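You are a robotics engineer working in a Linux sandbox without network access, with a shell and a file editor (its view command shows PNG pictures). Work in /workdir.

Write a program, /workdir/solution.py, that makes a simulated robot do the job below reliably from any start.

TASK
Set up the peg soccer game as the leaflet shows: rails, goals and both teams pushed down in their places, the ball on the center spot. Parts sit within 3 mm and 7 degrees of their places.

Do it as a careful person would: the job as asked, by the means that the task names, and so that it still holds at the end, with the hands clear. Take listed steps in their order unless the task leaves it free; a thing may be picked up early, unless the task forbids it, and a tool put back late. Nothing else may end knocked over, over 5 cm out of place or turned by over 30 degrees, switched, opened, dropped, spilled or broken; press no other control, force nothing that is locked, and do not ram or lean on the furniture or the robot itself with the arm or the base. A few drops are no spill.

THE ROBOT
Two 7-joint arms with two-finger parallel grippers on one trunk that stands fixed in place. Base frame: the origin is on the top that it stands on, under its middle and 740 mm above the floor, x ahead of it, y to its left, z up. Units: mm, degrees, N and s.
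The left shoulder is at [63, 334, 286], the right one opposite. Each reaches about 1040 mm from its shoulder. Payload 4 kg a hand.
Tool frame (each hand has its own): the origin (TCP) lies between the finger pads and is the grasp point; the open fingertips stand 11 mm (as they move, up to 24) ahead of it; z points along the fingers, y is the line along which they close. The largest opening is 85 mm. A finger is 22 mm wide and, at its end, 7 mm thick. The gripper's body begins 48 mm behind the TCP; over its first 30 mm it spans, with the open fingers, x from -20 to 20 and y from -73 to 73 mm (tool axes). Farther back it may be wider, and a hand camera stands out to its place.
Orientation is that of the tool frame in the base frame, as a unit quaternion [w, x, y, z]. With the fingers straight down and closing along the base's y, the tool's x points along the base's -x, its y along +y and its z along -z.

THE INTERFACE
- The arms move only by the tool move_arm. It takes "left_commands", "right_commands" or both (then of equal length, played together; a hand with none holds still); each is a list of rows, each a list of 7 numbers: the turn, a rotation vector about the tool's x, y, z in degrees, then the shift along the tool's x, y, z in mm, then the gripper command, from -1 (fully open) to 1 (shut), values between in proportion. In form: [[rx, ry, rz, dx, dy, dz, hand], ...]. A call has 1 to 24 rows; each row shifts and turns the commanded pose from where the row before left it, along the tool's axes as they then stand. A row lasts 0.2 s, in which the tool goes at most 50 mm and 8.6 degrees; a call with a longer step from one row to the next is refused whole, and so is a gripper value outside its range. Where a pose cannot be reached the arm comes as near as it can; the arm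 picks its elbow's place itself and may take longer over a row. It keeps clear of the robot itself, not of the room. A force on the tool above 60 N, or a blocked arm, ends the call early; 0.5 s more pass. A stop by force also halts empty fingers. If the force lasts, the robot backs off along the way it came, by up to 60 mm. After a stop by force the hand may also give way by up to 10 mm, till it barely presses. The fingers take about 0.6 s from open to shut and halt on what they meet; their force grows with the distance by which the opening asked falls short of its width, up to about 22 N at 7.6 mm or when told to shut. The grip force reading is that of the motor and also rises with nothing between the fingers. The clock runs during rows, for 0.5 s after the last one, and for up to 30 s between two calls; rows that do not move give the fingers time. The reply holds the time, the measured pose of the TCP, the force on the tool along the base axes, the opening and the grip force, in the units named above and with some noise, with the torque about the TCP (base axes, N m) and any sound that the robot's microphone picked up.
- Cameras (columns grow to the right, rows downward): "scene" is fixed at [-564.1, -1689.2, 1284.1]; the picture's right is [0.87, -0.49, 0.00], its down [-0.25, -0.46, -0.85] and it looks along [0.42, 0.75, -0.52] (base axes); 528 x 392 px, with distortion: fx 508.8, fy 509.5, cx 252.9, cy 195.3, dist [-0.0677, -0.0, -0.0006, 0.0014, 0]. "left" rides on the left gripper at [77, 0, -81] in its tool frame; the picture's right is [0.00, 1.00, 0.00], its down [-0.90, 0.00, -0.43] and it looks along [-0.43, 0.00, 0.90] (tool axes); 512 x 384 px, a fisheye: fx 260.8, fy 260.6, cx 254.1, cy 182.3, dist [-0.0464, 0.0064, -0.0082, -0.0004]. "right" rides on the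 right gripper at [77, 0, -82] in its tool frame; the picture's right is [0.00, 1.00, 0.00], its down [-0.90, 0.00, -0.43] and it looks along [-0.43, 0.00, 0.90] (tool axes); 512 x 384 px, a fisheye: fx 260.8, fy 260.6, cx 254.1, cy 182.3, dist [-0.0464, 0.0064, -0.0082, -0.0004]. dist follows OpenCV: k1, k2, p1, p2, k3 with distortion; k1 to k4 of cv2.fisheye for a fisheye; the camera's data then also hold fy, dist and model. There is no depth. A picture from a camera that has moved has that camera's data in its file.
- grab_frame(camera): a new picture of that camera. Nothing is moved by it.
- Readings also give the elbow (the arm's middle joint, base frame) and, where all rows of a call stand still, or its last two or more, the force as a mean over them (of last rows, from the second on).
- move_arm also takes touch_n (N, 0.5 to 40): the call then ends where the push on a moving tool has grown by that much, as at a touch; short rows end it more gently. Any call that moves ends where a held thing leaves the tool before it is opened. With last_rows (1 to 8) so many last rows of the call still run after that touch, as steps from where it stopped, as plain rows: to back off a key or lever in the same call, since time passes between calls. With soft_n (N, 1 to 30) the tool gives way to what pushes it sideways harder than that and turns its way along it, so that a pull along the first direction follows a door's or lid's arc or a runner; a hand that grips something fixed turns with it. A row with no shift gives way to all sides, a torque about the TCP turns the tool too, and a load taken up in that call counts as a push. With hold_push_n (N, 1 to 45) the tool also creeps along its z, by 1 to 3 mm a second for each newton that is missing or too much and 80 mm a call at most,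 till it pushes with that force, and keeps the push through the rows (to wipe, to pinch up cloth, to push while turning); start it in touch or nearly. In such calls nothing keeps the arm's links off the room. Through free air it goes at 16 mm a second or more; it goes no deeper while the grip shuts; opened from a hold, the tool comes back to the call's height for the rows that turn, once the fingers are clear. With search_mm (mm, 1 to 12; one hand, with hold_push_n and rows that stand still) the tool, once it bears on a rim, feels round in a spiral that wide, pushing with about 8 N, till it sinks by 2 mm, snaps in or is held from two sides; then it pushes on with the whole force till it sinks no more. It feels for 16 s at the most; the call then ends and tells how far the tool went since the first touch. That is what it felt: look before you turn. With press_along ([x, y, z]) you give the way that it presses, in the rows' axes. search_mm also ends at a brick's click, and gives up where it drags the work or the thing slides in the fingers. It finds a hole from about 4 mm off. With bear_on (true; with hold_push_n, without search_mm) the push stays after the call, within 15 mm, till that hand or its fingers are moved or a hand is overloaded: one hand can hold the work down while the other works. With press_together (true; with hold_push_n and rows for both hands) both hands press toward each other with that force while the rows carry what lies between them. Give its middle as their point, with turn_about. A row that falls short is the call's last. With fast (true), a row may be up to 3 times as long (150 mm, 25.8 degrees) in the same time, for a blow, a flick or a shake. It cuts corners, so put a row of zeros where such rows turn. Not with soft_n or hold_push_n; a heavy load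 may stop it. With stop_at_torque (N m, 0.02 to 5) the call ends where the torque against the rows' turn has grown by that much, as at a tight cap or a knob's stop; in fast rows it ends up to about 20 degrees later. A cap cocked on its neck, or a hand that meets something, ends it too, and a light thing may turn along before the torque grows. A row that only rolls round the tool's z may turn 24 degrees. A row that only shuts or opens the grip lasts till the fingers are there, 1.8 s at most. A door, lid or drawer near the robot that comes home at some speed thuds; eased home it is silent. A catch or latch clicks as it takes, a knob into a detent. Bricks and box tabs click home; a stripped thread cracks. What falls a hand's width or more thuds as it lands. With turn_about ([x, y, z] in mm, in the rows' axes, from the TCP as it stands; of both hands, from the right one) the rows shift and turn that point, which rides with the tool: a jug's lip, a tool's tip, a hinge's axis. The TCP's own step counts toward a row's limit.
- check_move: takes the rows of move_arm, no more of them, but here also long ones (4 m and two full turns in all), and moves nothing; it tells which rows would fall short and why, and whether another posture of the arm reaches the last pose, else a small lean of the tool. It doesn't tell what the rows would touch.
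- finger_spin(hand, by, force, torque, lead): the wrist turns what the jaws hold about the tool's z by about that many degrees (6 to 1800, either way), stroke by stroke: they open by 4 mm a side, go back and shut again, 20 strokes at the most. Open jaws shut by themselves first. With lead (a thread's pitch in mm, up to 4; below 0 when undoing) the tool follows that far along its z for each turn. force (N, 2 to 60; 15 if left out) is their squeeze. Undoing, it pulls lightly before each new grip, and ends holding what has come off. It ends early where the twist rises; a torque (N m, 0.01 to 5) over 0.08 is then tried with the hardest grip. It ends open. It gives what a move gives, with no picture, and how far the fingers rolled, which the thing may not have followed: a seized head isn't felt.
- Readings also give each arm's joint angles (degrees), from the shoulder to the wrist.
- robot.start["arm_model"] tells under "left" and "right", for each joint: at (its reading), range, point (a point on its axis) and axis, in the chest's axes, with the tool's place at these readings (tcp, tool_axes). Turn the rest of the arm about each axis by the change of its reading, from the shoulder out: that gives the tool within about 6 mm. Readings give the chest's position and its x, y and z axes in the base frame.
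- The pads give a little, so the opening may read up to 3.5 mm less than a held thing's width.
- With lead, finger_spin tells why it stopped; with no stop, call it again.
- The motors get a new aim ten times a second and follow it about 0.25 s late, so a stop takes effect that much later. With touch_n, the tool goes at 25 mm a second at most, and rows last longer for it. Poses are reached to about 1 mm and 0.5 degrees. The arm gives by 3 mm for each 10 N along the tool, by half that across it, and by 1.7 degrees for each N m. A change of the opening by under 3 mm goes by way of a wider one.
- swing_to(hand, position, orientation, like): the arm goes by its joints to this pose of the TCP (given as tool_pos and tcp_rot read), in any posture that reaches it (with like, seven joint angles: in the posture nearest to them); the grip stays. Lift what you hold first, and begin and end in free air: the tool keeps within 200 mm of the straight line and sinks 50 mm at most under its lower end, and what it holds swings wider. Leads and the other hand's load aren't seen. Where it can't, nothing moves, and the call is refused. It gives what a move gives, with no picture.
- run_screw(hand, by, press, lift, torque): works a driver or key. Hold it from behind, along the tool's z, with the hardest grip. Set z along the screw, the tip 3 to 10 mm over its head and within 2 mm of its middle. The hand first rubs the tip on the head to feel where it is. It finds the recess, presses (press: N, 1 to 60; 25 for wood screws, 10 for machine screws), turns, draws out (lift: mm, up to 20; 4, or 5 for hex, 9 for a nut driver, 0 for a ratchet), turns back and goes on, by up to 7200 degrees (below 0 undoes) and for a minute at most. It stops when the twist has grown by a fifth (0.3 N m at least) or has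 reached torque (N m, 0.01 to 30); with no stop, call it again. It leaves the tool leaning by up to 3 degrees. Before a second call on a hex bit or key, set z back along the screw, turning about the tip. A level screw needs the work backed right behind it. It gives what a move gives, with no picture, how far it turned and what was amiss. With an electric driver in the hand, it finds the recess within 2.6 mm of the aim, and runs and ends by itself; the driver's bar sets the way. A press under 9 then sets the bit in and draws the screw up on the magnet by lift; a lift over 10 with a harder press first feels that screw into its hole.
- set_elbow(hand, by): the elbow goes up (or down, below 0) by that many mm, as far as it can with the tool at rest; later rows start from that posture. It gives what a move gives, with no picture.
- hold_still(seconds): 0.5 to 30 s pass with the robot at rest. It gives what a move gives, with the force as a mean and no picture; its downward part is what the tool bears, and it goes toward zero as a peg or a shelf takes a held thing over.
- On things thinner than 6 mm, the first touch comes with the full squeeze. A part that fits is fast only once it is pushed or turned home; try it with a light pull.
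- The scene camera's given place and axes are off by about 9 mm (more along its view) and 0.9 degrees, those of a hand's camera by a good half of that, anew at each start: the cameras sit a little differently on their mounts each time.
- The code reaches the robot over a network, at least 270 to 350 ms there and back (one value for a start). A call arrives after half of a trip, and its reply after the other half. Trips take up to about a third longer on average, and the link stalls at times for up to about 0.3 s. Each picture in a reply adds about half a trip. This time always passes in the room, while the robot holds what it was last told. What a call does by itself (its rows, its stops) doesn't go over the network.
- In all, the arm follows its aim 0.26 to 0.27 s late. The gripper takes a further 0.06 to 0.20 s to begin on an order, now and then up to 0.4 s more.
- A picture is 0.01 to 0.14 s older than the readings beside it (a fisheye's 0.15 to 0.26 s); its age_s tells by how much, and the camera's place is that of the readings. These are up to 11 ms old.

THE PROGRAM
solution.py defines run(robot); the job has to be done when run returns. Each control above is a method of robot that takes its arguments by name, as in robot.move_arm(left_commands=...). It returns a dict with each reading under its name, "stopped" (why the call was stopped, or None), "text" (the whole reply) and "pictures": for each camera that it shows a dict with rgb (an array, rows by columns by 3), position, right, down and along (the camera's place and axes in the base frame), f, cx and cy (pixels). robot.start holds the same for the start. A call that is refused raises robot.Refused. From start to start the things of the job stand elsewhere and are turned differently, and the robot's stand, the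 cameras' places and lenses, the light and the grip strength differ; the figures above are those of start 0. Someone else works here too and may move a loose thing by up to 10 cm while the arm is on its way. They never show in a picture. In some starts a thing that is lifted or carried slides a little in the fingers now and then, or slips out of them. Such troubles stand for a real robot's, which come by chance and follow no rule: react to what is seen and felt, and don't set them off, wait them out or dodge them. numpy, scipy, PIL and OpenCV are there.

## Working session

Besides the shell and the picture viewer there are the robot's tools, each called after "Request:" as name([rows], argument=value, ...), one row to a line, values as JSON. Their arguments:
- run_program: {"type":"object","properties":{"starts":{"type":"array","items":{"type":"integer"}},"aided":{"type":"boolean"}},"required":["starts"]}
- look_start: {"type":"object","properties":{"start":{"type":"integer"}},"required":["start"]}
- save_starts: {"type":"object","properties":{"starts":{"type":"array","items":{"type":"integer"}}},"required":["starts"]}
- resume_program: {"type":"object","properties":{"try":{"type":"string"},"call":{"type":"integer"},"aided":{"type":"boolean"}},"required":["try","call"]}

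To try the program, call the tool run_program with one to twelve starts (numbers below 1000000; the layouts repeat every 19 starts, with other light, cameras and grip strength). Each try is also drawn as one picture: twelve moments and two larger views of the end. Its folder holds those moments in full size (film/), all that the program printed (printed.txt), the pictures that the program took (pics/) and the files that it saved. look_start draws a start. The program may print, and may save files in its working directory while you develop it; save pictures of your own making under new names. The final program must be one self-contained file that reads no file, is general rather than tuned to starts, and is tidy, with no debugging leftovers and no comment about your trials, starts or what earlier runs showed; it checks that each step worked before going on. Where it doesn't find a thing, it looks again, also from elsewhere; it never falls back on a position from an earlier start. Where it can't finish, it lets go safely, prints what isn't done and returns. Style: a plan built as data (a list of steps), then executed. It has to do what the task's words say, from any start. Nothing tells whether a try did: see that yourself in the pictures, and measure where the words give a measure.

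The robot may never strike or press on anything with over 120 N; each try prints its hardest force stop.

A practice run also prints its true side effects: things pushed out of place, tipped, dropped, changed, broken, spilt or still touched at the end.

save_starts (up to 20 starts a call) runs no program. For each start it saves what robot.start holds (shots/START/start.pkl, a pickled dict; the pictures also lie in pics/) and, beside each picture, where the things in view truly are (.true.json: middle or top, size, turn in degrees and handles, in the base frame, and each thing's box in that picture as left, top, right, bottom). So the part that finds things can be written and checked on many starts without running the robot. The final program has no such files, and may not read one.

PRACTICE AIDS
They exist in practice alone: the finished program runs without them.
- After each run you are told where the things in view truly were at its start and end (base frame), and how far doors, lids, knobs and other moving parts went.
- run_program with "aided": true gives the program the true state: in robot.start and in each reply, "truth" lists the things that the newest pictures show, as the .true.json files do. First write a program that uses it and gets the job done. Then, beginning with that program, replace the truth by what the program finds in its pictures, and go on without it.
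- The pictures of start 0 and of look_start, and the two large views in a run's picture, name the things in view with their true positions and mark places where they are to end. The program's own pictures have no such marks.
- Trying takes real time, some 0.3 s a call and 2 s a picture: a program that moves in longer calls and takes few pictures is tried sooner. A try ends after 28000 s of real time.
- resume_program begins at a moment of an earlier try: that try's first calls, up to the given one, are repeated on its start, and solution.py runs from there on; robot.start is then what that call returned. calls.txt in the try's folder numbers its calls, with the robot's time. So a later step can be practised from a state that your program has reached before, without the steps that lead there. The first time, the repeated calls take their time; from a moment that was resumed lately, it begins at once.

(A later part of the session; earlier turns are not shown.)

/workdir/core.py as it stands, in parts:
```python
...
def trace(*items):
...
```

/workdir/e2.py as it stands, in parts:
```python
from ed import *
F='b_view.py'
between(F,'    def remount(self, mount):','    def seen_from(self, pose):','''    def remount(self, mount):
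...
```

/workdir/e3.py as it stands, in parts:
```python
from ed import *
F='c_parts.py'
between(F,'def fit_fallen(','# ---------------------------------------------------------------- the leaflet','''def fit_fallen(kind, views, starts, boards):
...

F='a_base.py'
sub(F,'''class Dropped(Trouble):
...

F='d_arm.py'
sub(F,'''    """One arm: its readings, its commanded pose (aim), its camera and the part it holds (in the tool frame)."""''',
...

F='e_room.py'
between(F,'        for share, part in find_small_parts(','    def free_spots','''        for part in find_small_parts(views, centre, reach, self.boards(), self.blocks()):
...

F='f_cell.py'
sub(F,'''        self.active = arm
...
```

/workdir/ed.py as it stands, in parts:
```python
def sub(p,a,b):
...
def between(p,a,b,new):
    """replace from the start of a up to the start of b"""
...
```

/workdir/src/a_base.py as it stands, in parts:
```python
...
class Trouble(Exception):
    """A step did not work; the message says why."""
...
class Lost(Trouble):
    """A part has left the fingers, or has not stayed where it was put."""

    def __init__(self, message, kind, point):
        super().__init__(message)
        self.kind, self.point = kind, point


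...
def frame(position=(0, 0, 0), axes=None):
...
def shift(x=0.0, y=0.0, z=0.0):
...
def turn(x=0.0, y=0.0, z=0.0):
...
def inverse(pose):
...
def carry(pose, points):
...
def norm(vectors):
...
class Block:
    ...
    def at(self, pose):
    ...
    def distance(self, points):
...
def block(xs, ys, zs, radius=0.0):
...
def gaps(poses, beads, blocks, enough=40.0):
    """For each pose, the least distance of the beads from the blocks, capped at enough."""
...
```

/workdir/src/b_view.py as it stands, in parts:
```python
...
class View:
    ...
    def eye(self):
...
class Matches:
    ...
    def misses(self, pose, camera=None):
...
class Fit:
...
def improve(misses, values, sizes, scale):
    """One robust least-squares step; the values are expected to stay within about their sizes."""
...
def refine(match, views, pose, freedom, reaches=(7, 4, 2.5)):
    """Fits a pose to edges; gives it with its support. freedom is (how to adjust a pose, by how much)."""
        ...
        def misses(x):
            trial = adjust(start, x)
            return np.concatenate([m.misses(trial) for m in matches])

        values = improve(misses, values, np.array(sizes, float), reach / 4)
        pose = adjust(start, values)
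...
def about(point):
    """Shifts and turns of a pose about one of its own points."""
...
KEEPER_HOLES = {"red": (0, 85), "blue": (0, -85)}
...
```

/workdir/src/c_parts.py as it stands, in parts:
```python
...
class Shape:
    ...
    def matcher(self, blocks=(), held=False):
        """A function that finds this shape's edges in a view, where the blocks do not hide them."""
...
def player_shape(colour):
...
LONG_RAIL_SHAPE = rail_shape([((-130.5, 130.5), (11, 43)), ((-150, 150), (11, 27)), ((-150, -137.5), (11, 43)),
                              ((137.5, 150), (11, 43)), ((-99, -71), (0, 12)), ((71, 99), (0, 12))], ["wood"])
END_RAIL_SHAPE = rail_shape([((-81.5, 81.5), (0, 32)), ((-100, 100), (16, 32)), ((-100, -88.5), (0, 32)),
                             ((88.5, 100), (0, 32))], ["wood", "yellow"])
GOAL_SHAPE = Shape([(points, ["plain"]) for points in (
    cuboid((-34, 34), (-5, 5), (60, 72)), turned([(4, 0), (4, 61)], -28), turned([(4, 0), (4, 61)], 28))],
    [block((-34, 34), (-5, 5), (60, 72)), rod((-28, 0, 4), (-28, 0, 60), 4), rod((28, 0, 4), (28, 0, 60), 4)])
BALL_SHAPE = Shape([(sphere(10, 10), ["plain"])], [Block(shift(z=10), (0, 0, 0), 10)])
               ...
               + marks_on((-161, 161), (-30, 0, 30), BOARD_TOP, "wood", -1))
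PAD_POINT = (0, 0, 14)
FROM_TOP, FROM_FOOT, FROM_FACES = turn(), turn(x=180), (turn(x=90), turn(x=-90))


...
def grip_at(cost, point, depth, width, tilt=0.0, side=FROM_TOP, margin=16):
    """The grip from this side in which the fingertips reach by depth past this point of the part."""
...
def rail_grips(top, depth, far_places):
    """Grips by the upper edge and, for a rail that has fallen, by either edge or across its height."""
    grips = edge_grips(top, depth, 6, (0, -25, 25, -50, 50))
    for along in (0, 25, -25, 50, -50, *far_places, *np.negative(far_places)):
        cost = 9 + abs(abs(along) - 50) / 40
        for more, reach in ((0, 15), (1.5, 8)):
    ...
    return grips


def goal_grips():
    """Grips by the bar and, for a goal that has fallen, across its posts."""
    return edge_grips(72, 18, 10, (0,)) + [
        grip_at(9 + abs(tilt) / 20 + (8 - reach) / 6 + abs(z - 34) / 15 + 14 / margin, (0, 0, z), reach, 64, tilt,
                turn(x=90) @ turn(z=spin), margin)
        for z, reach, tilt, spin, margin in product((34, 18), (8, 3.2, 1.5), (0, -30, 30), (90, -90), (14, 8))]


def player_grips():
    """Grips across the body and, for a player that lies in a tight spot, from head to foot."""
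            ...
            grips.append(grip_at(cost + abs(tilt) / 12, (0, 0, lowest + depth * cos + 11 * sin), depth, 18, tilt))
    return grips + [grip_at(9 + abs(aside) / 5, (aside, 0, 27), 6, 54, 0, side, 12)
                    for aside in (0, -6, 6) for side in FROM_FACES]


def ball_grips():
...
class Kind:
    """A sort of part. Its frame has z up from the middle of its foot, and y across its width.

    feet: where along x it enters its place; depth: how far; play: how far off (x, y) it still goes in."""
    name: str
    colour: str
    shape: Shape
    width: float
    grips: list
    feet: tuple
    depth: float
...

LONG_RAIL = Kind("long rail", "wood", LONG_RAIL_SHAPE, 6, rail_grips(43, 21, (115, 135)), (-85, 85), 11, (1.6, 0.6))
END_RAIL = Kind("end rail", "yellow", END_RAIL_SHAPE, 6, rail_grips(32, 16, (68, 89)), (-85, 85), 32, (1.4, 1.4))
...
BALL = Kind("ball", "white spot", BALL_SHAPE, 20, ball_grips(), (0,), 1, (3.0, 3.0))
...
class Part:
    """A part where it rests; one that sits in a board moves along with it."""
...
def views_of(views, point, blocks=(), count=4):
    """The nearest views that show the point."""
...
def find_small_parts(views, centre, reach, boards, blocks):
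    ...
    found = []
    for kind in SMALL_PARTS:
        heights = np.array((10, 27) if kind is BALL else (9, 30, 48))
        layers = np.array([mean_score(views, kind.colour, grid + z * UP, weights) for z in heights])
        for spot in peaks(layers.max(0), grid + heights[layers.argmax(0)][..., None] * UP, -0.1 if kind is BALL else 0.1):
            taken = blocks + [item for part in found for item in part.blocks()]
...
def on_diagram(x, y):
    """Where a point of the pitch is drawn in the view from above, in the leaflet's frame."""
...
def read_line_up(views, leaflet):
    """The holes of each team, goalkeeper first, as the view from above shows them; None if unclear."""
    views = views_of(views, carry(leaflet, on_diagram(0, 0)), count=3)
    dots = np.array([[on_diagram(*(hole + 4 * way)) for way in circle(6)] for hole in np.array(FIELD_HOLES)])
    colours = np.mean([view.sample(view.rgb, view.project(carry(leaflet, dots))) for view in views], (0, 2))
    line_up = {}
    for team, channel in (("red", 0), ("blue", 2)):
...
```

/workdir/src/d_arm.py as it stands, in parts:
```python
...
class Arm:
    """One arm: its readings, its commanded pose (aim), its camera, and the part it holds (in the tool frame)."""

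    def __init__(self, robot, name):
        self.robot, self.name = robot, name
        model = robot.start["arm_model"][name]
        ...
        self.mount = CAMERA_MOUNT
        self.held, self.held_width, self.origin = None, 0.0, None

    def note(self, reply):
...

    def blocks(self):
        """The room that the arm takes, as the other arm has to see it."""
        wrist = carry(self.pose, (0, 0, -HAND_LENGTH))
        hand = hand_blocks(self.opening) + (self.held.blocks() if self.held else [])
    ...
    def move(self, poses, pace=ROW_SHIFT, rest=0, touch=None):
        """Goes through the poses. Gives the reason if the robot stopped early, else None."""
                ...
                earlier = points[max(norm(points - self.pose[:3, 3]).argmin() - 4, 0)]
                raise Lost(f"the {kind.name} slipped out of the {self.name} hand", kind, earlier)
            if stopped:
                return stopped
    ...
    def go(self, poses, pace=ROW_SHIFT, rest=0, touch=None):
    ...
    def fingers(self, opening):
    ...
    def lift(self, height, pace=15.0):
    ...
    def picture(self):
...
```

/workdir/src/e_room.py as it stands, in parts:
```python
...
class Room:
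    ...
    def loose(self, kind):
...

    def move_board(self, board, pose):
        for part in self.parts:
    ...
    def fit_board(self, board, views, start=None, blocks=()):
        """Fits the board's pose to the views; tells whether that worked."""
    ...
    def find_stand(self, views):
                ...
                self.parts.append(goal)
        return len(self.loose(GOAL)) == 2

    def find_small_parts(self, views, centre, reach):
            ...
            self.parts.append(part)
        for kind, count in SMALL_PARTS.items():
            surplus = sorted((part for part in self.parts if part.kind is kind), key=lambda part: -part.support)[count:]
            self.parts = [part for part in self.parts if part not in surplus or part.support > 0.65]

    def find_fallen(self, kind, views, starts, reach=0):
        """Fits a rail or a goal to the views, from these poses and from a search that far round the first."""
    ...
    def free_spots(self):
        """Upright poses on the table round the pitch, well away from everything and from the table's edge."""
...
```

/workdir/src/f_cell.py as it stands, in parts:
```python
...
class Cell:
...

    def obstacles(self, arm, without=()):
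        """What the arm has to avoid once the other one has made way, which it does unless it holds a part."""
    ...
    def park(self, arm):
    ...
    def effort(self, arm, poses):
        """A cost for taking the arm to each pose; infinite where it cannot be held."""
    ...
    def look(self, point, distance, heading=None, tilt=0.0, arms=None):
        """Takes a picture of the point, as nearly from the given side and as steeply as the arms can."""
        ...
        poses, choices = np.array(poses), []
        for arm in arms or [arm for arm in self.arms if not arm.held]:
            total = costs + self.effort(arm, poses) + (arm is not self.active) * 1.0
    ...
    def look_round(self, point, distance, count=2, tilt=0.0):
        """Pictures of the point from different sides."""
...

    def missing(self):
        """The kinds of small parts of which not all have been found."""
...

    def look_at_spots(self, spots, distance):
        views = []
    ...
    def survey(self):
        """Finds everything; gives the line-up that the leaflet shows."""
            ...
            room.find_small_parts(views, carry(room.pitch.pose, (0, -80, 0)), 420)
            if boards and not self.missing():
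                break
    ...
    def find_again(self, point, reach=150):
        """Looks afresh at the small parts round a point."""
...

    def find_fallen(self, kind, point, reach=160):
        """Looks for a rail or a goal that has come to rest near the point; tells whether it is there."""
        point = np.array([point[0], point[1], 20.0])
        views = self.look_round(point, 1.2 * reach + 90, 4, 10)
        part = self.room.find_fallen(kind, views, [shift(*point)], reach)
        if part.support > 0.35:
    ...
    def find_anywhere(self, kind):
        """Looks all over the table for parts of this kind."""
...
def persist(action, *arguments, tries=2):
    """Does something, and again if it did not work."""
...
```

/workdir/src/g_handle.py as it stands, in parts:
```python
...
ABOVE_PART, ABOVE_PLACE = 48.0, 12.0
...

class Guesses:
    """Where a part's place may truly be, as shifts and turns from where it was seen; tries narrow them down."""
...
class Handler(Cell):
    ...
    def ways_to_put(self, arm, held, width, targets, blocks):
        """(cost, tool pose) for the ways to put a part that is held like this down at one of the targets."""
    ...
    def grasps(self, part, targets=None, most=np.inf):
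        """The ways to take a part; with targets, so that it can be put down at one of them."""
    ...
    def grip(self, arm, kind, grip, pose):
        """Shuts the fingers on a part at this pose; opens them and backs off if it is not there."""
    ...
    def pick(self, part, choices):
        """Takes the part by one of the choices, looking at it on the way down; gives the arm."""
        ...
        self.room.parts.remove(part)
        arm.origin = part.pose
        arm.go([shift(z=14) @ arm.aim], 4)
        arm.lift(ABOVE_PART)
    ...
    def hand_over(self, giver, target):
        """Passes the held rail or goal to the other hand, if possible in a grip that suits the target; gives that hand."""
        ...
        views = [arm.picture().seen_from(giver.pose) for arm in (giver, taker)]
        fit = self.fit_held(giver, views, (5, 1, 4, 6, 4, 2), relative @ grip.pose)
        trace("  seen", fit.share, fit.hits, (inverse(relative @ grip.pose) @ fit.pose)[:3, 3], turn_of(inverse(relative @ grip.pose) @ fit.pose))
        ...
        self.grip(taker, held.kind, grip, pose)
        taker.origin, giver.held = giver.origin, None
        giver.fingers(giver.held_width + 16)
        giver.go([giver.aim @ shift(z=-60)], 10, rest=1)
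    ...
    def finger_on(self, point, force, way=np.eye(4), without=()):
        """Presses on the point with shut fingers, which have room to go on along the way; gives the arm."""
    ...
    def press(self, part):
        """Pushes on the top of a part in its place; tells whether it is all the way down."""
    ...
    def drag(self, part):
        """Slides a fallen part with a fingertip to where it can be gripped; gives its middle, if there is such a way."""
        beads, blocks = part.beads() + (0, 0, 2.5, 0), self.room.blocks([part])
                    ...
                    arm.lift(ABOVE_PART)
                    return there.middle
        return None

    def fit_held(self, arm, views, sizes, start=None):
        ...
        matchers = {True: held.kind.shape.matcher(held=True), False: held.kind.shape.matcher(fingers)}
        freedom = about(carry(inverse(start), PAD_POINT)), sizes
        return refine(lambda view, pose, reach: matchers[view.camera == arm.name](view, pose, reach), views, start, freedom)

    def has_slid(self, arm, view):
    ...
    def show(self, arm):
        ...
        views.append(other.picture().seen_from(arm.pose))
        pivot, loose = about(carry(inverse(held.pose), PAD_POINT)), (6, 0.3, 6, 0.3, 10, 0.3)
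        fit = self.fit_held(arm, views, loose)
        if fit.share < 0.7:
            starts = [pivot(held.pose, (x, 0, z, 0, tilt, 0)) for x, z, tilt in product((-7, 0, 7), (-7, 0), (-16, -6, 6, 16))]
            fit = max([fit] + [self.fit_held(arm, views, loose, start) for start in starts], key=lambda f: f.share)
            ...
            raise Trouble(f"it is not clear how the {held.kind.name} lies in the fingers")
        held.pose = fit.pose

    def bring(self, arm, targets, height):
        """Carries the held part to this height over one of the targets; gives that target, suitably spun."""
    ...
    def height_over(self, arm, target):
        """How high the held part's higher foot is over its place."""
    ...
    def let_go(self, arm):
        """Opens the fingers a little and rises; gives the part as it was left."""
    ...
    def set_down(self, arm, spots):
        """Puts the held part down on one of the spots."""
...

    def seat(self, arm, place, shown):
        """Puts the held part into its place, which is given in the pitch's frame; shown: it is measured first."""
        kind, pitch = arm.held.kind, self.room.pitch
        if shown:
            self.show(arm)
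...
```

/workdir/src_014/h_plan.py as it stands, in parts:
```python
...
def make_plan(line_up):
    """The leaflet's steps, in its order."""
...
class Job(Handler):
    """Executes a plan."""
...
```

```bash
cd /workdir && cat src/h_plan.py src/z_dbg.py ed.py; cat fake.py t_plan.py t_fallen.py off.py
```

```text
# ---------------------------------------------------------------- the plan

@dataclass(eq=False)
class Step:
    """Put a part of this kind in this place (a pose in the pitch's frame)."""
    name: str
    kind: Kind
    place: np.ndarray
    part: Part = None


def make_plan(line_up):
    """The leaflet's steps, in its order."""
    plan = [Step(f"{name} long rail", LONG_RAIL, flat(x, 0, 90, 7)) for name, x in (("far", 85), ("near", -85))]
    ends = (("red", 1), ("blue", -1))
    plan += [Step(f"end rail at the {team} end", END_RAIL, flat(0, 134 * side, 0, 18)) for team, side in ends]
    plan += [Step(f"goal at the {team} end", GOAL, flat(0, 115 * side, 0, 6)) for team, side in ends]
    plan += [Step(f"{team} player at {hole}", PLAYERS[team], flat(*hole, 0, 7))
             for team, _ in ends for hole in line_up[team]]
    return plan + [Step("ball on the center spot", BALL, flat(0, 0, 0, 17))]


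class Job(Handler):
    """Executes a plan."""

    def take(self, part, choices):
        """Picks the part up and gives the arm, or None if no hand gets there."""
        try:
            return self.pick(part, choices) if choices else None
        except NoWay:
            return None
        except Moved:
            if part.board is None:
                self.find_again(part.middle)
            raise

    def move_aside(self, part):
        """Stands a player or the ball on a free spot, or else lays it there so that it can be stood up next."""
        spots = self.room.free_spots()
        arm = self.take(part, self.grasps(part, spots))
        if not arm and not part.upright and not part.set_aside:
            lying = [spot @ shift(z=9) @ turn(z=yaw) @ turn(y=90) @ shift(z=-25)
                     for spot in spots[:3] for yaw in range(0, 360, 45)]
            spots = [pose for pose in lying if self.grasps(Part(part.kind, pose), spots[3:6])]
            arm = spots and self.take(part, self.grasps(part, spots))
        if arm:
            self.set_down(arm, spots)
        return bool(arm)

    def small_parts_near(self, beads, within):
        """The loose players and balls that are so near to the beads, nearest first."""
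        parts = {part: gaps([np.eye(4)], beads, part.blocks(), within)[0]
                 for part in self.room.parts if part.kind.round and not part.placed}
        return sorted((part for part in parts if parts[part] < within), key=parts.get)

    def fetch(self, step):
        """Picks up a part for the step in a grip that suits its place, making room first if need be; gives the arm."""
        room = self.room
        for _ in range(8):
            if not room.loose(step.kind):
                self.find_all_again()
            goal = Part(step.kind, room.pitch.pose @ step.place)
            parts = sorted(room.loose(step.kind), key=lambda part: norm(part.middle - goal.middle))
            if not parts:
                raise Trouble(f"no {step.kind.name} is to be found")
            if any(self.move_aside(part) for part in self.small_parts_near(goal.beads(), 6)):
                continue
            for part in parts:
                arm = self.take(part, [choice for choice in self.grasps(part, [goal.pose]) if choice[0] < 9])
                if arm:
                    return arm
            near = self.small_parts_near(np.vstack([part.beads() for part in (*parts, goal)]), 70)
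            if not any(self.move_aside(part) for part in near if not (part.set_aside and part.upright)):
                break
        raise Trouble(f"no {step.kind.name} can be taken to its place")

    def in_place(self, step, views):
        """Whether the views show the step's part in its place."""
        part = step.part
        match = part.kind.shape.matcher(self.room.blocks([part]))
        fit = refine(match, views, part.pose, (sliding, (2, 2, 1)), (4, 2.5))
        off = norm(fit.pose[:3, 3] - part.pose[:3, 3])
        trace("in place", step.name, fit.share, fit.hits, off)
        return fit.share > 0.2 and off < 3

    def look_for_dropped(self, arm, kind):
        point = arm.pose[:3, 3]
        arm.fingers(kind.opening)
        if not kind.round:
            for distance in (330, 230):
                self.look_round(np.array([*point[:2], 20]), distance, 4)
            raise SystemError("dropped")
        self.find_again(point, 200)

    def do(self, step):
        room = self.room
        try:
            arm = self.fetch(step)
            try:
                self.seat(arm, step.place)
            except Trouble:
                if arm.held and step.kind.round:
                    self.set_down(arm, room.free_spots())
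                raise
        except Dropped as drop:
            self.look_for_dropped(*drop.args[1:])
            raise
        self.let_go(arm)
        step.part = Part(step.kind, room.pitch.pose @ step.place, room.pitch, placed=True)
        room.parts.append(step.part)
        view = arm.picture()
        room.fit_board(room.pitch, [view])
        self.in_place(step, [view])

    def execute(self, plan):
        for step in plan:
            trace("=== step", step.name)
            persist(self.do, step, tries=5)
        for arm in self.arms:
            self.park(arm)


def run(robot):
    job, plan = Job(robot), []
    try:
        plan = make_plan(job.survey())
        job.execute(plan)
        print("The game is set up.")
    except Trouble as trouble:
        print(f"Stopped: {trouble.args[0]}. Not done: {', '.join(s.name for s in plan if s.part is None) or 'everything'}.")


import time as _time
TRACE = {"file": None, "robot": None, "t0": _time.process_time()}
def trace(*items):
    np.set_printoptions(precision=2, suppress=True, linewidth=200)
    def fmt(x):
        if isinstance(x, (float, np.floating)): return f"{x:.2f}"
        if isinstance(x, tuple): return "(" + " ".join(fmt(y) for y in x) + ")"
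        return str(x)
    r = TRACE["robot"]
    head = f"[{r.calls} t{r.t:.0f} c{_time.process_time() - TRACE['t0']:.0f}]" if r else ""
    print(head, *map(fmt, items), file=TRACE["file"], flush=True)
def sub(p,a,b):
    p='/workdir/src/'+p if '/' not in p else p
    s=open(p).read(); assert s.count(a)==1,(p,s.count(a),a); open(p,'w').write(s.replace(a,b))
def between(p,a,b,new):
    """replace from the start of a up to the start of b"""
    p='/workdir/src/'+p
    s=open(p).read(); i=s.index(a); j=s.index(b,i) if b else len(s); open(p,'w').write(s[:i]+new+s[j:])
"""offline planning harness: a Job on a fake robot, room filled from the truth"""
import pickle,json,glob,re,numpy as np,core
from core import *
np.set_printoptions(precision=2,suppress=True,linewidth=200)
class Fake:
    class Refused(Exception): pass
    def __init__(s,start): s.start=start
def things(start):
    txt=open('summ.txt').read().split('== start ')[start%19+1].split('\n')[1:]
    out=[]
    for l in txt:
        m=re.match(r'\s+([a-z ]+) (\[.*?\]) (\[.*?\]) (\S+) (\S+) ',l)
        if m: out.append((m[1],np.array(eval(m[2])),float(m[4]),float(m[5])))
    return out
def job_for(start):
    st=pickle.load(open(f'shots/{start}/start.pkl','rb'))
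    j=Job(Fake(st)); r=j.room; T=things(start)
    p=[t for t in T if t[0]=='soccer pitch']
    pc={11:(365,-55),12:(365,-55),16:(365,-55),18:(315,-5),9:(315,-355)}.get(start,(365,-5))
    r.pitch.pose=flat(*pc); r.leaflet=flat(pc[0]+164.5,pc[1]); r.stand.pose=flat(pc[0],pc[1]-230)
    rails=[t for t in T if 'rail' in t[0]]
    if len(rails)==4: r.rack.pose=flat(*np.mean([t[1][:2] for t in rails],0),rails[0][2])
    else: r.rack.pose=flat(pc[0],pc[1]+255)
    r.parts+=[Part(k,r.rack.pose@pl,r.rack) for k,pl in RACK_PLACES]
    for n,c,yaw,tilt in T:
        if 'goal' in n: r.parts.append(Part(GOAL,flat(*c[:2],0,4),r.stand))
        if 'player' in n: r.parts.append(Part(PLAYERS[n.split()[0]],flat(*c[:2],yaw,c[2])@turn(y=tilt)@shift(z=-27)))
        if 'ball' in n: r.parts.append(Part(BALL,shift(*(c-(0,0,10)))))
    for a in j.arms:
        h=np.sign(a.base[1])*58; a.pose=a.aim=hand_pose(carry(flat(*a.base,h),(370,0,335)),h)
    return j
LINE={'red':[(0,85),(-48,20),(48,60),(0,-40)],'blue':[(0,-85),(-48,-60),(48,-20),(0,40)]}
import sys,time
from fake import *
class Sim(Job):
    def pick(s,part,choices):
        c=min(choices,key=lambda c:c[0]); arm=c[1]; s.active=arm; s.room.parts.remove(part); arm.held=Part(part.kind,c[4])
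        s.note=f'{part.kind.name} {part.middle.round()} {arm.name} cost {c[0]:.1f} lean {norm(heading_and_lean(c[2])[1]):.0f}'; return arm
    def set_down(s,arm,spots):
        h=arm.held; w=s.ways_to_hold(arm,h.kind,h.pose,spots,s.obstacles(arm),h.kind.width+10)
        p=Part(h.kind,w[0][1]@h.pose,set_aside=True); s.room.parts.append(p); arm.held=None; print('     ASIDE',s.note,'->',p.middle.round(),p.upright)
    def find_all_again(s): pass
def plan_all(j,steps):
    r=j.room
    for step in steps:
        t0=time.time()
        try: arm=j.fetch(step); arm.held=None; print('  ',step.name,j.note,f'{time.time()-t0:.1f}s')
        except Trouble as e: print('  FAIL',step.name,e,[p.middle for p in r.loose(step.kind)])
        r.parts.append(Part(step.kind,r.pitch.pose@step.place,r.pitch,True))
if __name__=='__main__':
  for s in map(int,sys.argv[1:]):
    j=job_for(s); j.__class__=Sim; print('== start',s)
    plan_all(j,make_plan(LINE))
import time,sys
from off import *
views,extra,log=load('runs/014_start6')
vs=[v for v in views if v.index>163]
room=Room([np.array([63,334.]),np.array([63,-334.])]); room.pitch.pose=extra['pitch']; room.leaflet=room.pitch.pose@shift(164.5)
room.rack.pose=flat(386,270.7,4.7)
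room.parts=[Part(LONG_RAIL,room.pitch.pose@flat(x,0,90,7)) for x in (85,-85)]+[Part(END_RAIL,room.rack.pose@RACK_PLACES[1][1])]
for sel in (vs[:4],vs[4:]):
    sel=[v.without([b for p in room.parts for b in p.blocks()]) for v in sel]
    t=time.time(); starts=search_fallen(END_RAIL,sel,np.array([380,130,0.]),160,room.boards()); print(time.time()-t)
    for p in starts[:5]: print(carry(p,END_RAIL.shape.middle),p[:3,0],p[:3,2])
    t=time.time(); fit=fit_fallen(END_RAIL,sel,starts,room.boards()); print(time.time()-t,fit.share,fit.hits,carry(fit.pose,END_RAIL.shape.middle),fit.pose[:3,0],fit.pose[:3,2])
"""offline helpers: load the views of a logged run"""
import pickle,glob,re,cv2,numpy as np,importlib,core
from core import *
np.set_printoptions(precision=2,suppress=True,linewidth=200)
def load(run):
    log,extra=pickle.load(open(run+'/log.pkl','rb'))
    start=log[0][2]; gains={h:white_balance(start['pictures'][h]['rgb']) for h in ('left','right')}
    last={}; views=[]; truths=[]
    for i,(n,kw,r) in enumerate(log):
        for h in gains:
            if h+'_tool_pos' in r: last[h]=r
        if n=='grab_frame':
            for p in r['pictures'].values():
                if p['rgb'].ndim<3: p['rgb']=cv2.imdecode(p['rgb'],1)
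            h=kw['camera']; q=last[h]; w,x,y,z=q[h+'_tcp_rot']
            pose=frame(q[h+'_tool_pos'],Rotation.from_quat([x,y,z,w]).as_matrix())
            v=View(r["pictures"][h],gains[h],pose,extra["mounts"][h],q[h+"_gripper_width"],h); v.hand=h; v.index=i; v.truth=r.get('truth'); v.raw=r['pictures'][h]['rgb']
            views.append(v)
    return views,extra,log
def truth_of(start):
    out={}
    import json
    for f in glob.glob(f'shots/{start%19}/pics/*.true.json'):
        for t in json.load(open(f))['things']: out[(t['name'],tuple(t['centre']))]=t
    return list(out.values())
def ortho(view,pose,xs,ys,z,step=0.5):
    X,Y=np.meshgrid(np.arange(*xs,step),np.arange(*ys,step)[::-1])
    P=carry(pose,np.stack([X,Y,np.full(X.shape,z)],-1)); uv=view.project(P).astype(np.float32)
    return cv2.remap(view.rgb,uv[...,0],uv[...,1],cv2.INTER_CUBIC).clip(0,255).astype(np.uint8)
def save(p,im): cv2.imwrite(p,np.ascontiguousarray(im[...,::-1]))
def draw(v,shape,pose,blocks=(),held=False,reach=2.5,im=None,scale=1):
    im=v.raw.copy() if im is None else im
    if im.shape[1]==512 and scale!=1: im=cv2.resize(im,None,fx=scale,fy=scale,interpolation=cv2.INTER_CUBIC)
    pts=shape.outline(carry(inverse(pose),v.eye),max(2.0,shape.size.max()/50)/norm(v.eye-pose[:3,3]))[0]
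    for p in v.project(carry(pose,pts)): cv2.circle(im,tuple(map(int,(p+.5)*scale)),1,(255,0,255),-1)
    m=shape.matcher(blocks,held)(v,pose,reach)
    for p,e in zip(m.pixels,m.misses(pose)): cv2.circle(im,tuple(map(int,(p+.5)*scale)),1,(0,255,0) if abs(e)<1 else (255,255,0),-1)
    return im
def at(views,i): return min(views,key=lambda v:abs(v.index-i))
def true_pose(t):
    """pose of a player/ball from a truth entry (upright only)"""
    return t
def tool_at(log,i,h):
    for n,kw,r in log[i::-1]:
        if h+'_tool_pos' in r:
            w,x,y,z=r[h+'_tcp_rot']; return frame(r[h+'_tool_pos'],Rotation.from_quat([x,y,z,w]).as_matrix())
def crop(im,c,s=100,k=3):
    im=np.pad(im,((s*k,s*k),(s*k,s*k),(0,0))); x,y=(np.array(c)*k).astype(int)+s*k
    return im[y-s*k//2:y+s*k//2,x-s*k//2:x+s*k//2]
```

```bash
cd /workdir && cat > e4.py <<'EOF'
from ed import *
between('h_plan.py','class Job(Handler):',None,'''class Job(Handler):
    """Executes a plan."""

    def place_of(self, step):
        """The step's part as it is to end up."""
        return Part(step.kind, self.room.pitch.pose @ step.place, self.room.pitch, placed=True)

    def look_for(self, kind, point, likely=()):
        """Finds a part that has got away near the point, perhaps to one of the likely poses."""
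        if kind.round:
            self.find_again(point, 200)
        else:
            self.room.parts = [part for part in self.room.parts if part.kind is not kind or part.board]
            self.find_fallen(kind, point, likely)
        if self.room.lacks(kind):
            self.find_anywhere(kind)

    def take(self, part, choices):
        """Picks the part up and gives the arm, or None if no hand gets there."""
        try:
            return self.pick(part, choices) if choices else None
        except NoWay:
            return None
        except Moved:
            if part.board is None:
                self.look_for(part.kind, part.middle, [part.pose])
            raise

    def move_aside(self, part):
        """Stands a player or the ball on a free spot, or else lays it there so that it can be stood up next."""
        spots = self.room.free_spots()
        arm = self.take(part, self.grasps(part, spots))
        if not arm and not part.upright and not part.set_aside and self.grasps(part):
            lying = [spot @ shift(z=9) @ turn(z=yaw) @ turn(y=90) @ shift(z=-25)
                     for spot in spots[:3] for yaw in range(0, 360, 45)]
            spots = [pose for pose in lying if self.grasps(Part(part.kind, pose), spots[3:6], FALLEN_COST)]
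            arm = spots and self.take(part, self.grasps(part, spots))
        if arm:
            self.set_down(arm, spots)
        return bool(arm)

    def small_parts_near(self, parts, within):
        """The loose players and balls that are so near to these parts, nearest first."""
        beads = np.vstack([part.beads() for part in parts])
        near = {part: gaps([np.eye(4)], beads, part.blocks(), within)[0]
                for part in self.room.parts if part.kind.round and not part.placed}
        return sorted((part for part in near if near[part] < within), key=near.get)

    def candidates(self, goal):
        """The parts that may go to this place; any that have gone astray come before all others."""
        if not self.room.loose(goal.kind):
            self.find_anywhere(goal.kind)
        parts = sorted(self.room.loose(goal.kind), key=lambda part: norm(part.middle - goal.middle))
        if not parts:
            raise Trouble(f"no {goal.kind.name} is to be found")
        if goal.kind.round:
            return [part for part in parts if self.room.pitch.block().distance(part.middle) < 18] or parts
        return [part for part in parts if part.board is None] or parts

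    def make_room(self, parts, goal):
        """Moves one thing so that one of the parts may become easier to take; tells whether there was any."""
        near = self.small_parts_near([*parts, goal], 70)
        if any(self.move_aside(part) for part in near if not (part.set_aside and part.upright)):
            return True
        for part in parts:
            there = part.board is None and not part.upright and self.drag(part)
            if there:
                self.look_for(part.kind, there.middle, [there.pose, part.pose])
                return True
        return False

    def regrip(self, arm, goal):
        """Passes a rail or a goal from hand to hand until its grip suits its place; gives the arm."""
        for _ in range(4):
            if self.ways_to_put(arm, arm.held, arm.held_width, [goal.pose], self.room.blocks()):
                return arm
            arm = self.hand_over(arm, goal.pose)
        raise Trouble(f"the {goal.kind.name} cannot be turned upright")

    def fetch(self, step):
        """Gets a part for the step into a hand, in a grip that suits its place; gives the arm.

        Gives None if a part has come to stand in that place by itself."""
        for _ in range(10):
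            goal = self.place_of(step)
            for arm in self.arms:
                if arm.held and arm.held.kind.round:
                    self.set_down(arm, self.room.free_spots())
            standing = [part for part in self.room.loose(step.kind) if part.stands_at(goal.pose)]
            if standing:
                return self.room.parts.remove(standing[0])
            if any(self.move_aside(part) for part in self.small_parts_near([goal], 6)):
                continue
            for arm in self.arms:
                if arm.held:
                    with suppress(NoWay):
                        arm = self.hand_over(arm, goal.pose)
                    return self.regrip(arm, goal)
            parts = self.candidates(goal)
            for part in parts:
                arm = self.take(part, self.grasps(part, [goal.pose], FALLEN_COST))
                if arm:
                    return arm
            if not step.kind.round and not (parts[0].board and self.make_room(parts, goal)):
                arm = self.take(parts[0], self.grasps(parts[0]))
                if arm:
                    return self.regrip(arm, goal)
            elif not step.kind.round:
                continue
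            if not self.make_room(parts, goal):
                break
        raise Trouble(f"no {step.kind.name} can be taken to its place")

    def put(self, arm, step):
        """Puts the held part in its place and lets go; tells whether it was felt to go all the way down."""
        try:
            self.seat(arm, step.place)
        except Lost:
            raise
        except Trouble:
            self.park(arm)
            self.find_again(self.place_of(step).middle)
            raise
        home = self.height_over(arm, self.place_of(step).pose) < 1.5
        self.let_go(arm)
        return home

    def shows(self, views, part):
        """Whether the views show the part where it is thought to be."""
        match = part.kind.shape.matcher(self.room.blocks([part]))
        fit = refine(match, views, part.pose, (sliding, (2, 2, 1)), (4, 2.5))
        off = norm(fit.pose[:3, 3] - part.pose[:3, 3])
        trace("in place", part.kind.name, len(views), fit.share, fit.hits, off)
        return fit.share > 0.3 and off < 2.5

    def confirm(self, step, views):
        """Checks that the step's part is in its place, looking again in case of doubt; else the step is open again."""
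        part = step.part
        if not self.shows(views, part):
            views = self.look_round(part.middle, 170 + 0.3 * part.kind.shape.size[0], 3, 15)
            self.room.fit_board(self.room.pitch, views)
            if not self.shows(views, part):
                self.room.parts.remove(part)
                step.part = None
                self.look_for(part.kind, part.middle, [part.pose])
                raise Trouble(f"the {step.name} is not in its place")

    def do(self, step):
        try:
            arm = self.fetch(step)
            home = arm and self.put(arm, step)
        except Lost as lost:
            self.look_for(lost.kind, lost.point, [lost.origin, self.place_of(step).pose])
            raise
        step.part = self.place_of(step)
        self.room.parts.append(step.part)
        view = arm.picture() if arm else self.look(step.part.middle, 200)
        self.room.fit_board(self.room.pitch, [view])
        self.confirm(step, [view])
        if not home and step.kind is not BALL:
            with suppress(NoWay):
                self.press(step.part)

    def review(self, plan):
        """Looks at the whole game from all sides, and opens the steps again whose parts are out of place."""
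        views = self.look_round(carry(self.room.pitch.pose, (0, 0, 30)), 250, 4, 10)
        self.room.fit_board(self.room.pitch, views)
        for step in plan:
            with suppress(Trouble):
                self.confirm(step, views)

    def execute(self, plan):
        for _ in range(3):
            for step in plan:
                if step.part is None:
                    trace("=== step", step.name)
                    persist(self.do, step, tries=8)
            self.review(plan)
            if all(step.part for step in plan):
                return
        raise Trouble("parts do not stay in their places")

    def withdraw(self):
        """Puts back what the hands still hold, and takes them clear."""
        for arm in sorted(self.arms, key=lambda arm: arm is not self.active):
            with suppress(Trouble):
                if arm.held:
                    self.put_back(arm)
            with suppress(Trouble):
                self.park(arm)


def run(robot):
    job, plan = Job(robot), []
    try:
        plan = make_plan(job.survey())
        job.execute(plan)
        print("The game is set up.")
    except Trouble as trouble:
        print(f"Stopped: {trouble}.")
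        print("Not done:", ", ".join(step.name for step in plan if step.part is None) if plan else "everything")
    finally:
        job.withdraw()
''')
EOF
sed -n '/def seat/,$p' src_014/g_handle.py; grep -n "def press" -A8 src/g_handle.py
```

```text
    def seat(self, arm, place):
        """Puts the held part into its place, which is given in the pitch's frame."""
        kind, pitch = arm.held.kind, self.room.pitch
        shown = kind in (LONG_RAIL, END_RAIL)
        if shown:
            self.show(arm)
        guesses = Guesses(kind)
        for _ in range(6):
            spun = inverse(pitch.pose) @ self.bring(arm, [pitch.pose @ place], kind.depth + ABOVE_PLACE)
            view = arm.picture()
            if not self.check_board(pitch, view, [item.at(arm.pose) for item in arm.held.blocks()]):
                continue
            if self.has_slid(arm, view) and not shown:
                self.show(arm)
                shown = True
                continue
            if kind is BALL:
                return self.lower(arm, pitch.pose @ spun)
            if self.feel_in(arm, pitch.pose @ spun, guesses, 6):
                return
            arm.lift(ABOVE_PLACE)
            self.show(arm)
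            shown, guesses = True, Guesses(kind)
        raise Trouble(f"the {kind.name} does not go into its place")
220:    def press(self, part):
221-        """Pushes on the top of a part in its place; tells whether it is all the way down."""
222-        arm = self.finger_on(carry(part.pose, (0, 0, part.kind.shape.size[2])), 8, without=[part])
223-        gap = gaps([arm.pose], arm.beads(), part.blocks())[0]
224-        trace("pressed", gap)
225-        arm.lift(ABOVE_PART)
226-        return abs(gap) < 2
227-
228-    def drag(self, part):
```

```bash
cd /workdir && python3 e4.py && cat > e5.py <<'EOF'
from ed import *
between('h_plan.py','    def make_room(self','    def regrip(','''    def clear_round(self, parts, goal):
        """Moves a player or the ball that is near to the parts or their place; tells whether there was any."""
        near = self.small_parts_near([*parts, goal], 70 if goal.kind.round or parts[0].upright else 25)
        return any(self.move_aside(part) for part in near if not (part.set_aside and part.upright))

    def slide_clear(self, parts):
        """Slides one of the parts out of a tight spot; tells whether that could be done."""
        for part in parts:
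            there = (part.kind is BALL or not part.upright) and self.drag(part)
            if there:
                self.look_for(part.kind, there.middle, [there.pose, part.pose])
                return True
        return False

''')
between('h_plan.py','            if not step.kind.round and not (parts[0].board','        raise Trouble(f"no {step.kind.name} can be taken','''            if self.clear_round(parts, goal):
                continue
            arm = not step.kind.round and self.take(parts[0], self.grasps(parts[0]))
            if arm:
                return self.regrip(arm, goal)
            if not self.slide_clear(parts):
                break
''')
sub('h_plan.py','''        view = arm.picture() if arm else self.look(step.part.middle, 200)
        self.room.fit_board(self.room.pitch, [view])
        self.confirm(step, [view])
        if not home and step.kind is not BALL:
            with suppress(NoWay):
                self.press(step.part)
''','''        if not home and step.kind is not BALL:
            with suppress(NoWay):
                any(self.press(step.part, force) for force in (8, 16))
        view = arm.picture() if home else self.look(step.part.middle, 200)
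        self.room.fit_board(self.room.pitch, [view])
        self.confirm(step, [view])
''')
sub('h_plan.py','''            if standing:
                return self.room.parts.remove(standing[0])
''','''            if standing:
                self.room.parts.remove(standing[0])
                return None
''')
sub('h_plan.py','''        home = self.height_over(arm, self.place_of(step).pose) < 1.5
''','''        home = self.height_over(arm, self.place_of(step).pose) < 1.5 or step.kind is BALL
''')
# base
sub('a_base.py','''    """A part has left the fingers, or has not stayed where it was put."""

    def __init__(self, message, kind, point):
        super().__init__(message)
        self.kind, self.point = kind, point
''','''    """A part that was taken from origin has left the fingers near this point."""

    def __init__(self, kind, origin, point):
        super().__init__(f"the {kind.name} slipped out of the fingers")
        self.kind, self.origin, self.point = kind, origin, point
''')
sub('d_arm.py','''                raise Lost(f"the {kind.name} slipped out of the {self.name} hand", kind, earlier)
''','''                self.fingers(self.held_width + 16)
                raise Lost(kind, self.origin, earlier)
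''')
sub('d_arm.py','''        self.held, self.held_width, self.origin = None, 0.0, None
''','''        self.held, self.held_width, self.origin, self.unsure = None, 0.0, None, False
''')
sub('d_arm.py','''    """One arm: its readings, its commanded pose (aim), its camera, and the part it holds (in the tool frame)."""
''','''    """One arm: its readings, its commanded pose (aim), its camera, and the part it holds (in the tool frame).

    origin is the pose from which that part was taken; unsure means that the way it is held has yet to be measured."""
''')
# view
sub('b_view.py','''            return np.concatenate([m.misses(trial) for m in matches])

        values = improve(misses, values, np.array''','''            return np.concatenate([[], *(m.misses(trial) for m in matches)])

        values = improve(misses, values, np.array''')
# parts
sub('c_parts.py','''    feet: where along x it enters its place; depth: how far; play: how far off (x, y) it still goes in."""
    name: str
''','''    feet: where along x it enters its place; depth: how far; play: how far off (x, y) it still goes in."""
    name: str
    count: int
''')
between('c_parts.py','LONG_RAIL = Kind(','RACK_PLACES','''LONG_RAIL = Kind("long rail", 2, "wood", LONG_RAIL_SHAPE, 6, rail_grips(43, 21, (115, 135)), (-85, 85), 11, (1.6, 0.6))
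END_RAIL = Kind("end rail", 2, "yellow", END_RAIL_SHAPE, 6, rail_grips(32, 16, (68, 89)), (-85, 85), 32, (1.4, 1.4))
GOAL = Kind("goal", 2, "plain", GOAL_SHAPE, 10, goal_grips(), (-28, 28), 12, (1.0, 1.0))
PLAYERS = {team: Kind(team + " player", 4, team, player_shape(team), 18, player_grips(), (0,), 11, (1.1, 1.1))
           for team in KEEPER_HOLES}
BALL = Kind("ball", 1, "white spot", BALL_SHAPE, 20, ball_grips(), (0,), 1, (3.0, 3.0))
SMALL_PARTS = [*PLAYERS.values(), BALL]
''')
sub('c_parts.py','''PAD_POINT = (0, 0, 14)
''','''PAD_POINT = (0, 0, 14)
FALLEN_COST = 9
''')
sub('c_parts.py','cost = 9 + abs(abs(along) - 50) / 40','cost = FALLEN_COST + abs(abs(along) - 50) / 40')
sub('c_parts.py','''        grip_at(9 + abs(tilt) / 20 + (8 - reach) / 6 + abs(z - 34) / 15 + 14 / margin, (0, 0, z), reach, 64, tilt,
                turn(x=90) @ turn(z=spin), margin)''','''        grip_at(FALLEN_COST + abs(tilt) / 20 + (8 - reach) / 6 + abs(z - 34) / 15 + 14 / margin, (0, 0, z), reach, 64,
                tilt, turn(x=90) @ turn(z=spin), margin)''')
sub('c_parts.py','grip_at(9 + abs(aside) / 5,','grip_at(FALLEN_COST + abs(aside) / 5,')
sub('c_parts.py','''    def blocks(self):
        return [item.at(self.pose) for item in self.kind.shape.blocks]
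''','''    def stands_at(self, pose):
        return (self.upright and norm(self.middle - carry(pose, self.kind.shape.middle)) < 2.5
                and (self.kind.round or abs(self.pose[:3, 0] @ pose[:3, 1]) < 0.04))

    def blocks(self):
        return [item.at(self.pose) for item in self.kind.shape.blocks]
''')
sub('c_parts.py','''    views = views_of(views, carry(leaflet, on_diagram(0, 0)), count=3)
    dots =''','''    views = views_of(views, carry(leaflet, on_diagram(0, 0)), count=3)
    if not views:
        return None
    dots =''')
# room
sub('e_room.py','''    def move_board(self''','''    def lacks(self, kind):
        return sum(part.kind is kind for part in self.parts) < kind.count

    def move_board(self''')
sub('e_room.py','''        for kind, count in SMALL_PARTS.items():
            surplus = sorted((part for part in self.parts if part.kind is kind), key=lambda part: -part.support)[count:]
''','''        for kind in SMALL_PARTS:
            ranked = sorted((part for part in self.parts if part.kind is kind), key=lambda part: -part.support)
            surplus = ranked[kind.count:]
''')
sub('e_room.py','return len(self.loose(GOAL)) == 2','return len(self.loose(GOAL)) == GOAL.count')
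# cell
between('f_cell.py','    def missing(self):','    def look_at_spots','')
sub('f_cell.py','if boards and not self.missing():','if boards and not any(map(room.lacks, SMALL_PARTS)):')
sub('f_cell.py','''    def find_fallen(self, kind, point, reach=160):
        """Looks for a rail or a goal that has come to rest near the point; tells whether it is there."""''','''    def find_fallen(self, kind, point, likely=(), reach=160):
        """Looks for a rail or a goal near the point, also at the likely poses; tells whether it is there."""''')
sub('f_cell.py','''views, [shift(*point)], reach)''','''views, [shift(*point), *likely], reach)''')
# handler
sub('g_handle.py','''        for arm in self.arms:
            blocks = self.obstacles(arm, [part])
            for grip in''','''        for arm in self.free_arms():
            blocks = self.obstacles(arm, [part])
            for grip in''')
sub('g_handle.py','''        for arm in self.arms:
            costs = self.effort(arm, tools) + self.effort(arm, way''','''        for arm in self.free_arms():
            costs = self.effort(arm, tools) + self.effort(arm, way''')
sub('f_cell.py','''        for arm in arms or [arm for arm in self.arms if not arm.held]:''','''        for arm in arms or self.free_arms():''')
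sub('f_cell.py','''    def obstacles(self''','''    def free_arms(self):
        return [arm for arm in self.arms if not arm.held]

    def obstacles(self''')
sub('g_handle.py','''        arm.origin = part.pose
''','''        arm.origin, arm.unsure = part.pose, kind in (LONG_RAIL, END_RAIL)
''')
sub('g_handle.py','''        taker.origin, giver.held = giver.origin, None
''','''        taker.origin, taker.unsure, giver.held = giver.origin, True, None
''')
sub('g_handle.py','(5, 1, 4, 6, 4, 2), relative @ grip.pose)','(5, 1, 5, 6, 6, 2), relative @ grip.pose)')
between('g_handle.py','    def press(self','    def drag(','''    def press(self, part, force):
        """Pushes on the top of a part in its place; tells whether it is all the way down."""
        arm = self.finger_on(carry(part.pose, (0, 0, part.kind.shape.size[2])), force, without=[part])
        gap = gaps([arm.pose], arm.beads(), part.blocks())[0]
        trace("pressed", gap)
        arm.lift(ABOVE_PART)
        return gap < 1.5

''')
sub('g_handle.py','gives its middle, if there is such a way."""','gives it as it should then lie, or None."""')
sub('g_handle.py','                    return there.middle\n','                    return there\n')
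sub('g_handle.py','''        freedom = about(carry(inverse(start), PAD_POINT)), sizes
        return refine(lambda view, pose, reach: matchers[view.camera == arm.name](view, pose, reach), views, start, freedom)
''','''        return refine(lambda view, *rest: matchers[view.camera == arm.name](view, *rest), views, start, (slid, sizes))
''')
sub('g_handle.py','''        pivot, loose = about(carry(inverse(held.pose), PAD_POINT)), (6, 0.3, 6, 0.3, 10, 0.3)
''','''        loose = 6, 0.3, 6, 0.3, 10, 0.3
''')
sub('g_handle.py','''[pivot(held.pose, (x, 0, z, 0, tilt, 0)) for x, z, tilt in product((-7, 0, 7), (-7, 0), (-16, -6, 6, 16))]''','''[slid(held.pose, (x, 0, z, 0, tilt, 0)) for x, z, tilt in product((-7, 0, 7), (0, 7), (-16, -6, 6, 16))]''')
sub('g_handle.py','''class Guesses:''','''def slid(pose, x):
    """A held part's pose after shifts and turns about the middle of the pads, along the tool's axes."""
    return about(PAD_POINT)(np.eye(4), x) @ pose


class Guesses:''')
sub('g_handle.py','''        held.pose = fit.pose

    def bring''','''        held.pose, arm.unsure = fit.pose, False

    def bring''')
sub('g_handle.py','''    def seat(self, arm, place, shown):
        """Puts the held part into its place, which is given in the pitch's frame; shown: it is measured first."""
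        kind, pitch = arm.held.kind, self.room.pitch
''','''    def put_back(self, arm):
        """Lowers the held part till it touches, if possible where it came from, and lets go."""
        with suppress(NoWay):
            self.bring(arm, [arm.origin], 2 * ABOVE_PLACE)
        arm.move([shift(z=-arm.aim[2, 3]) @ arm.aim], 3, touch=3)
        self.let_go(arm)

    def seat(self, arm, place):
        """Puts the held part into its place, which is given in the pitch's frame."""
        kind, pitch, shown = arm.held.kind, self.room.pitch, arm.unsure
''')
EOF
python3 e5.py && ./build.sh; python3 -c "import core"; python3 -m pyflakes --version; awk 'length>120' core.py | wc -l
```

```text
10
python3.13: No module named pyflakes
```

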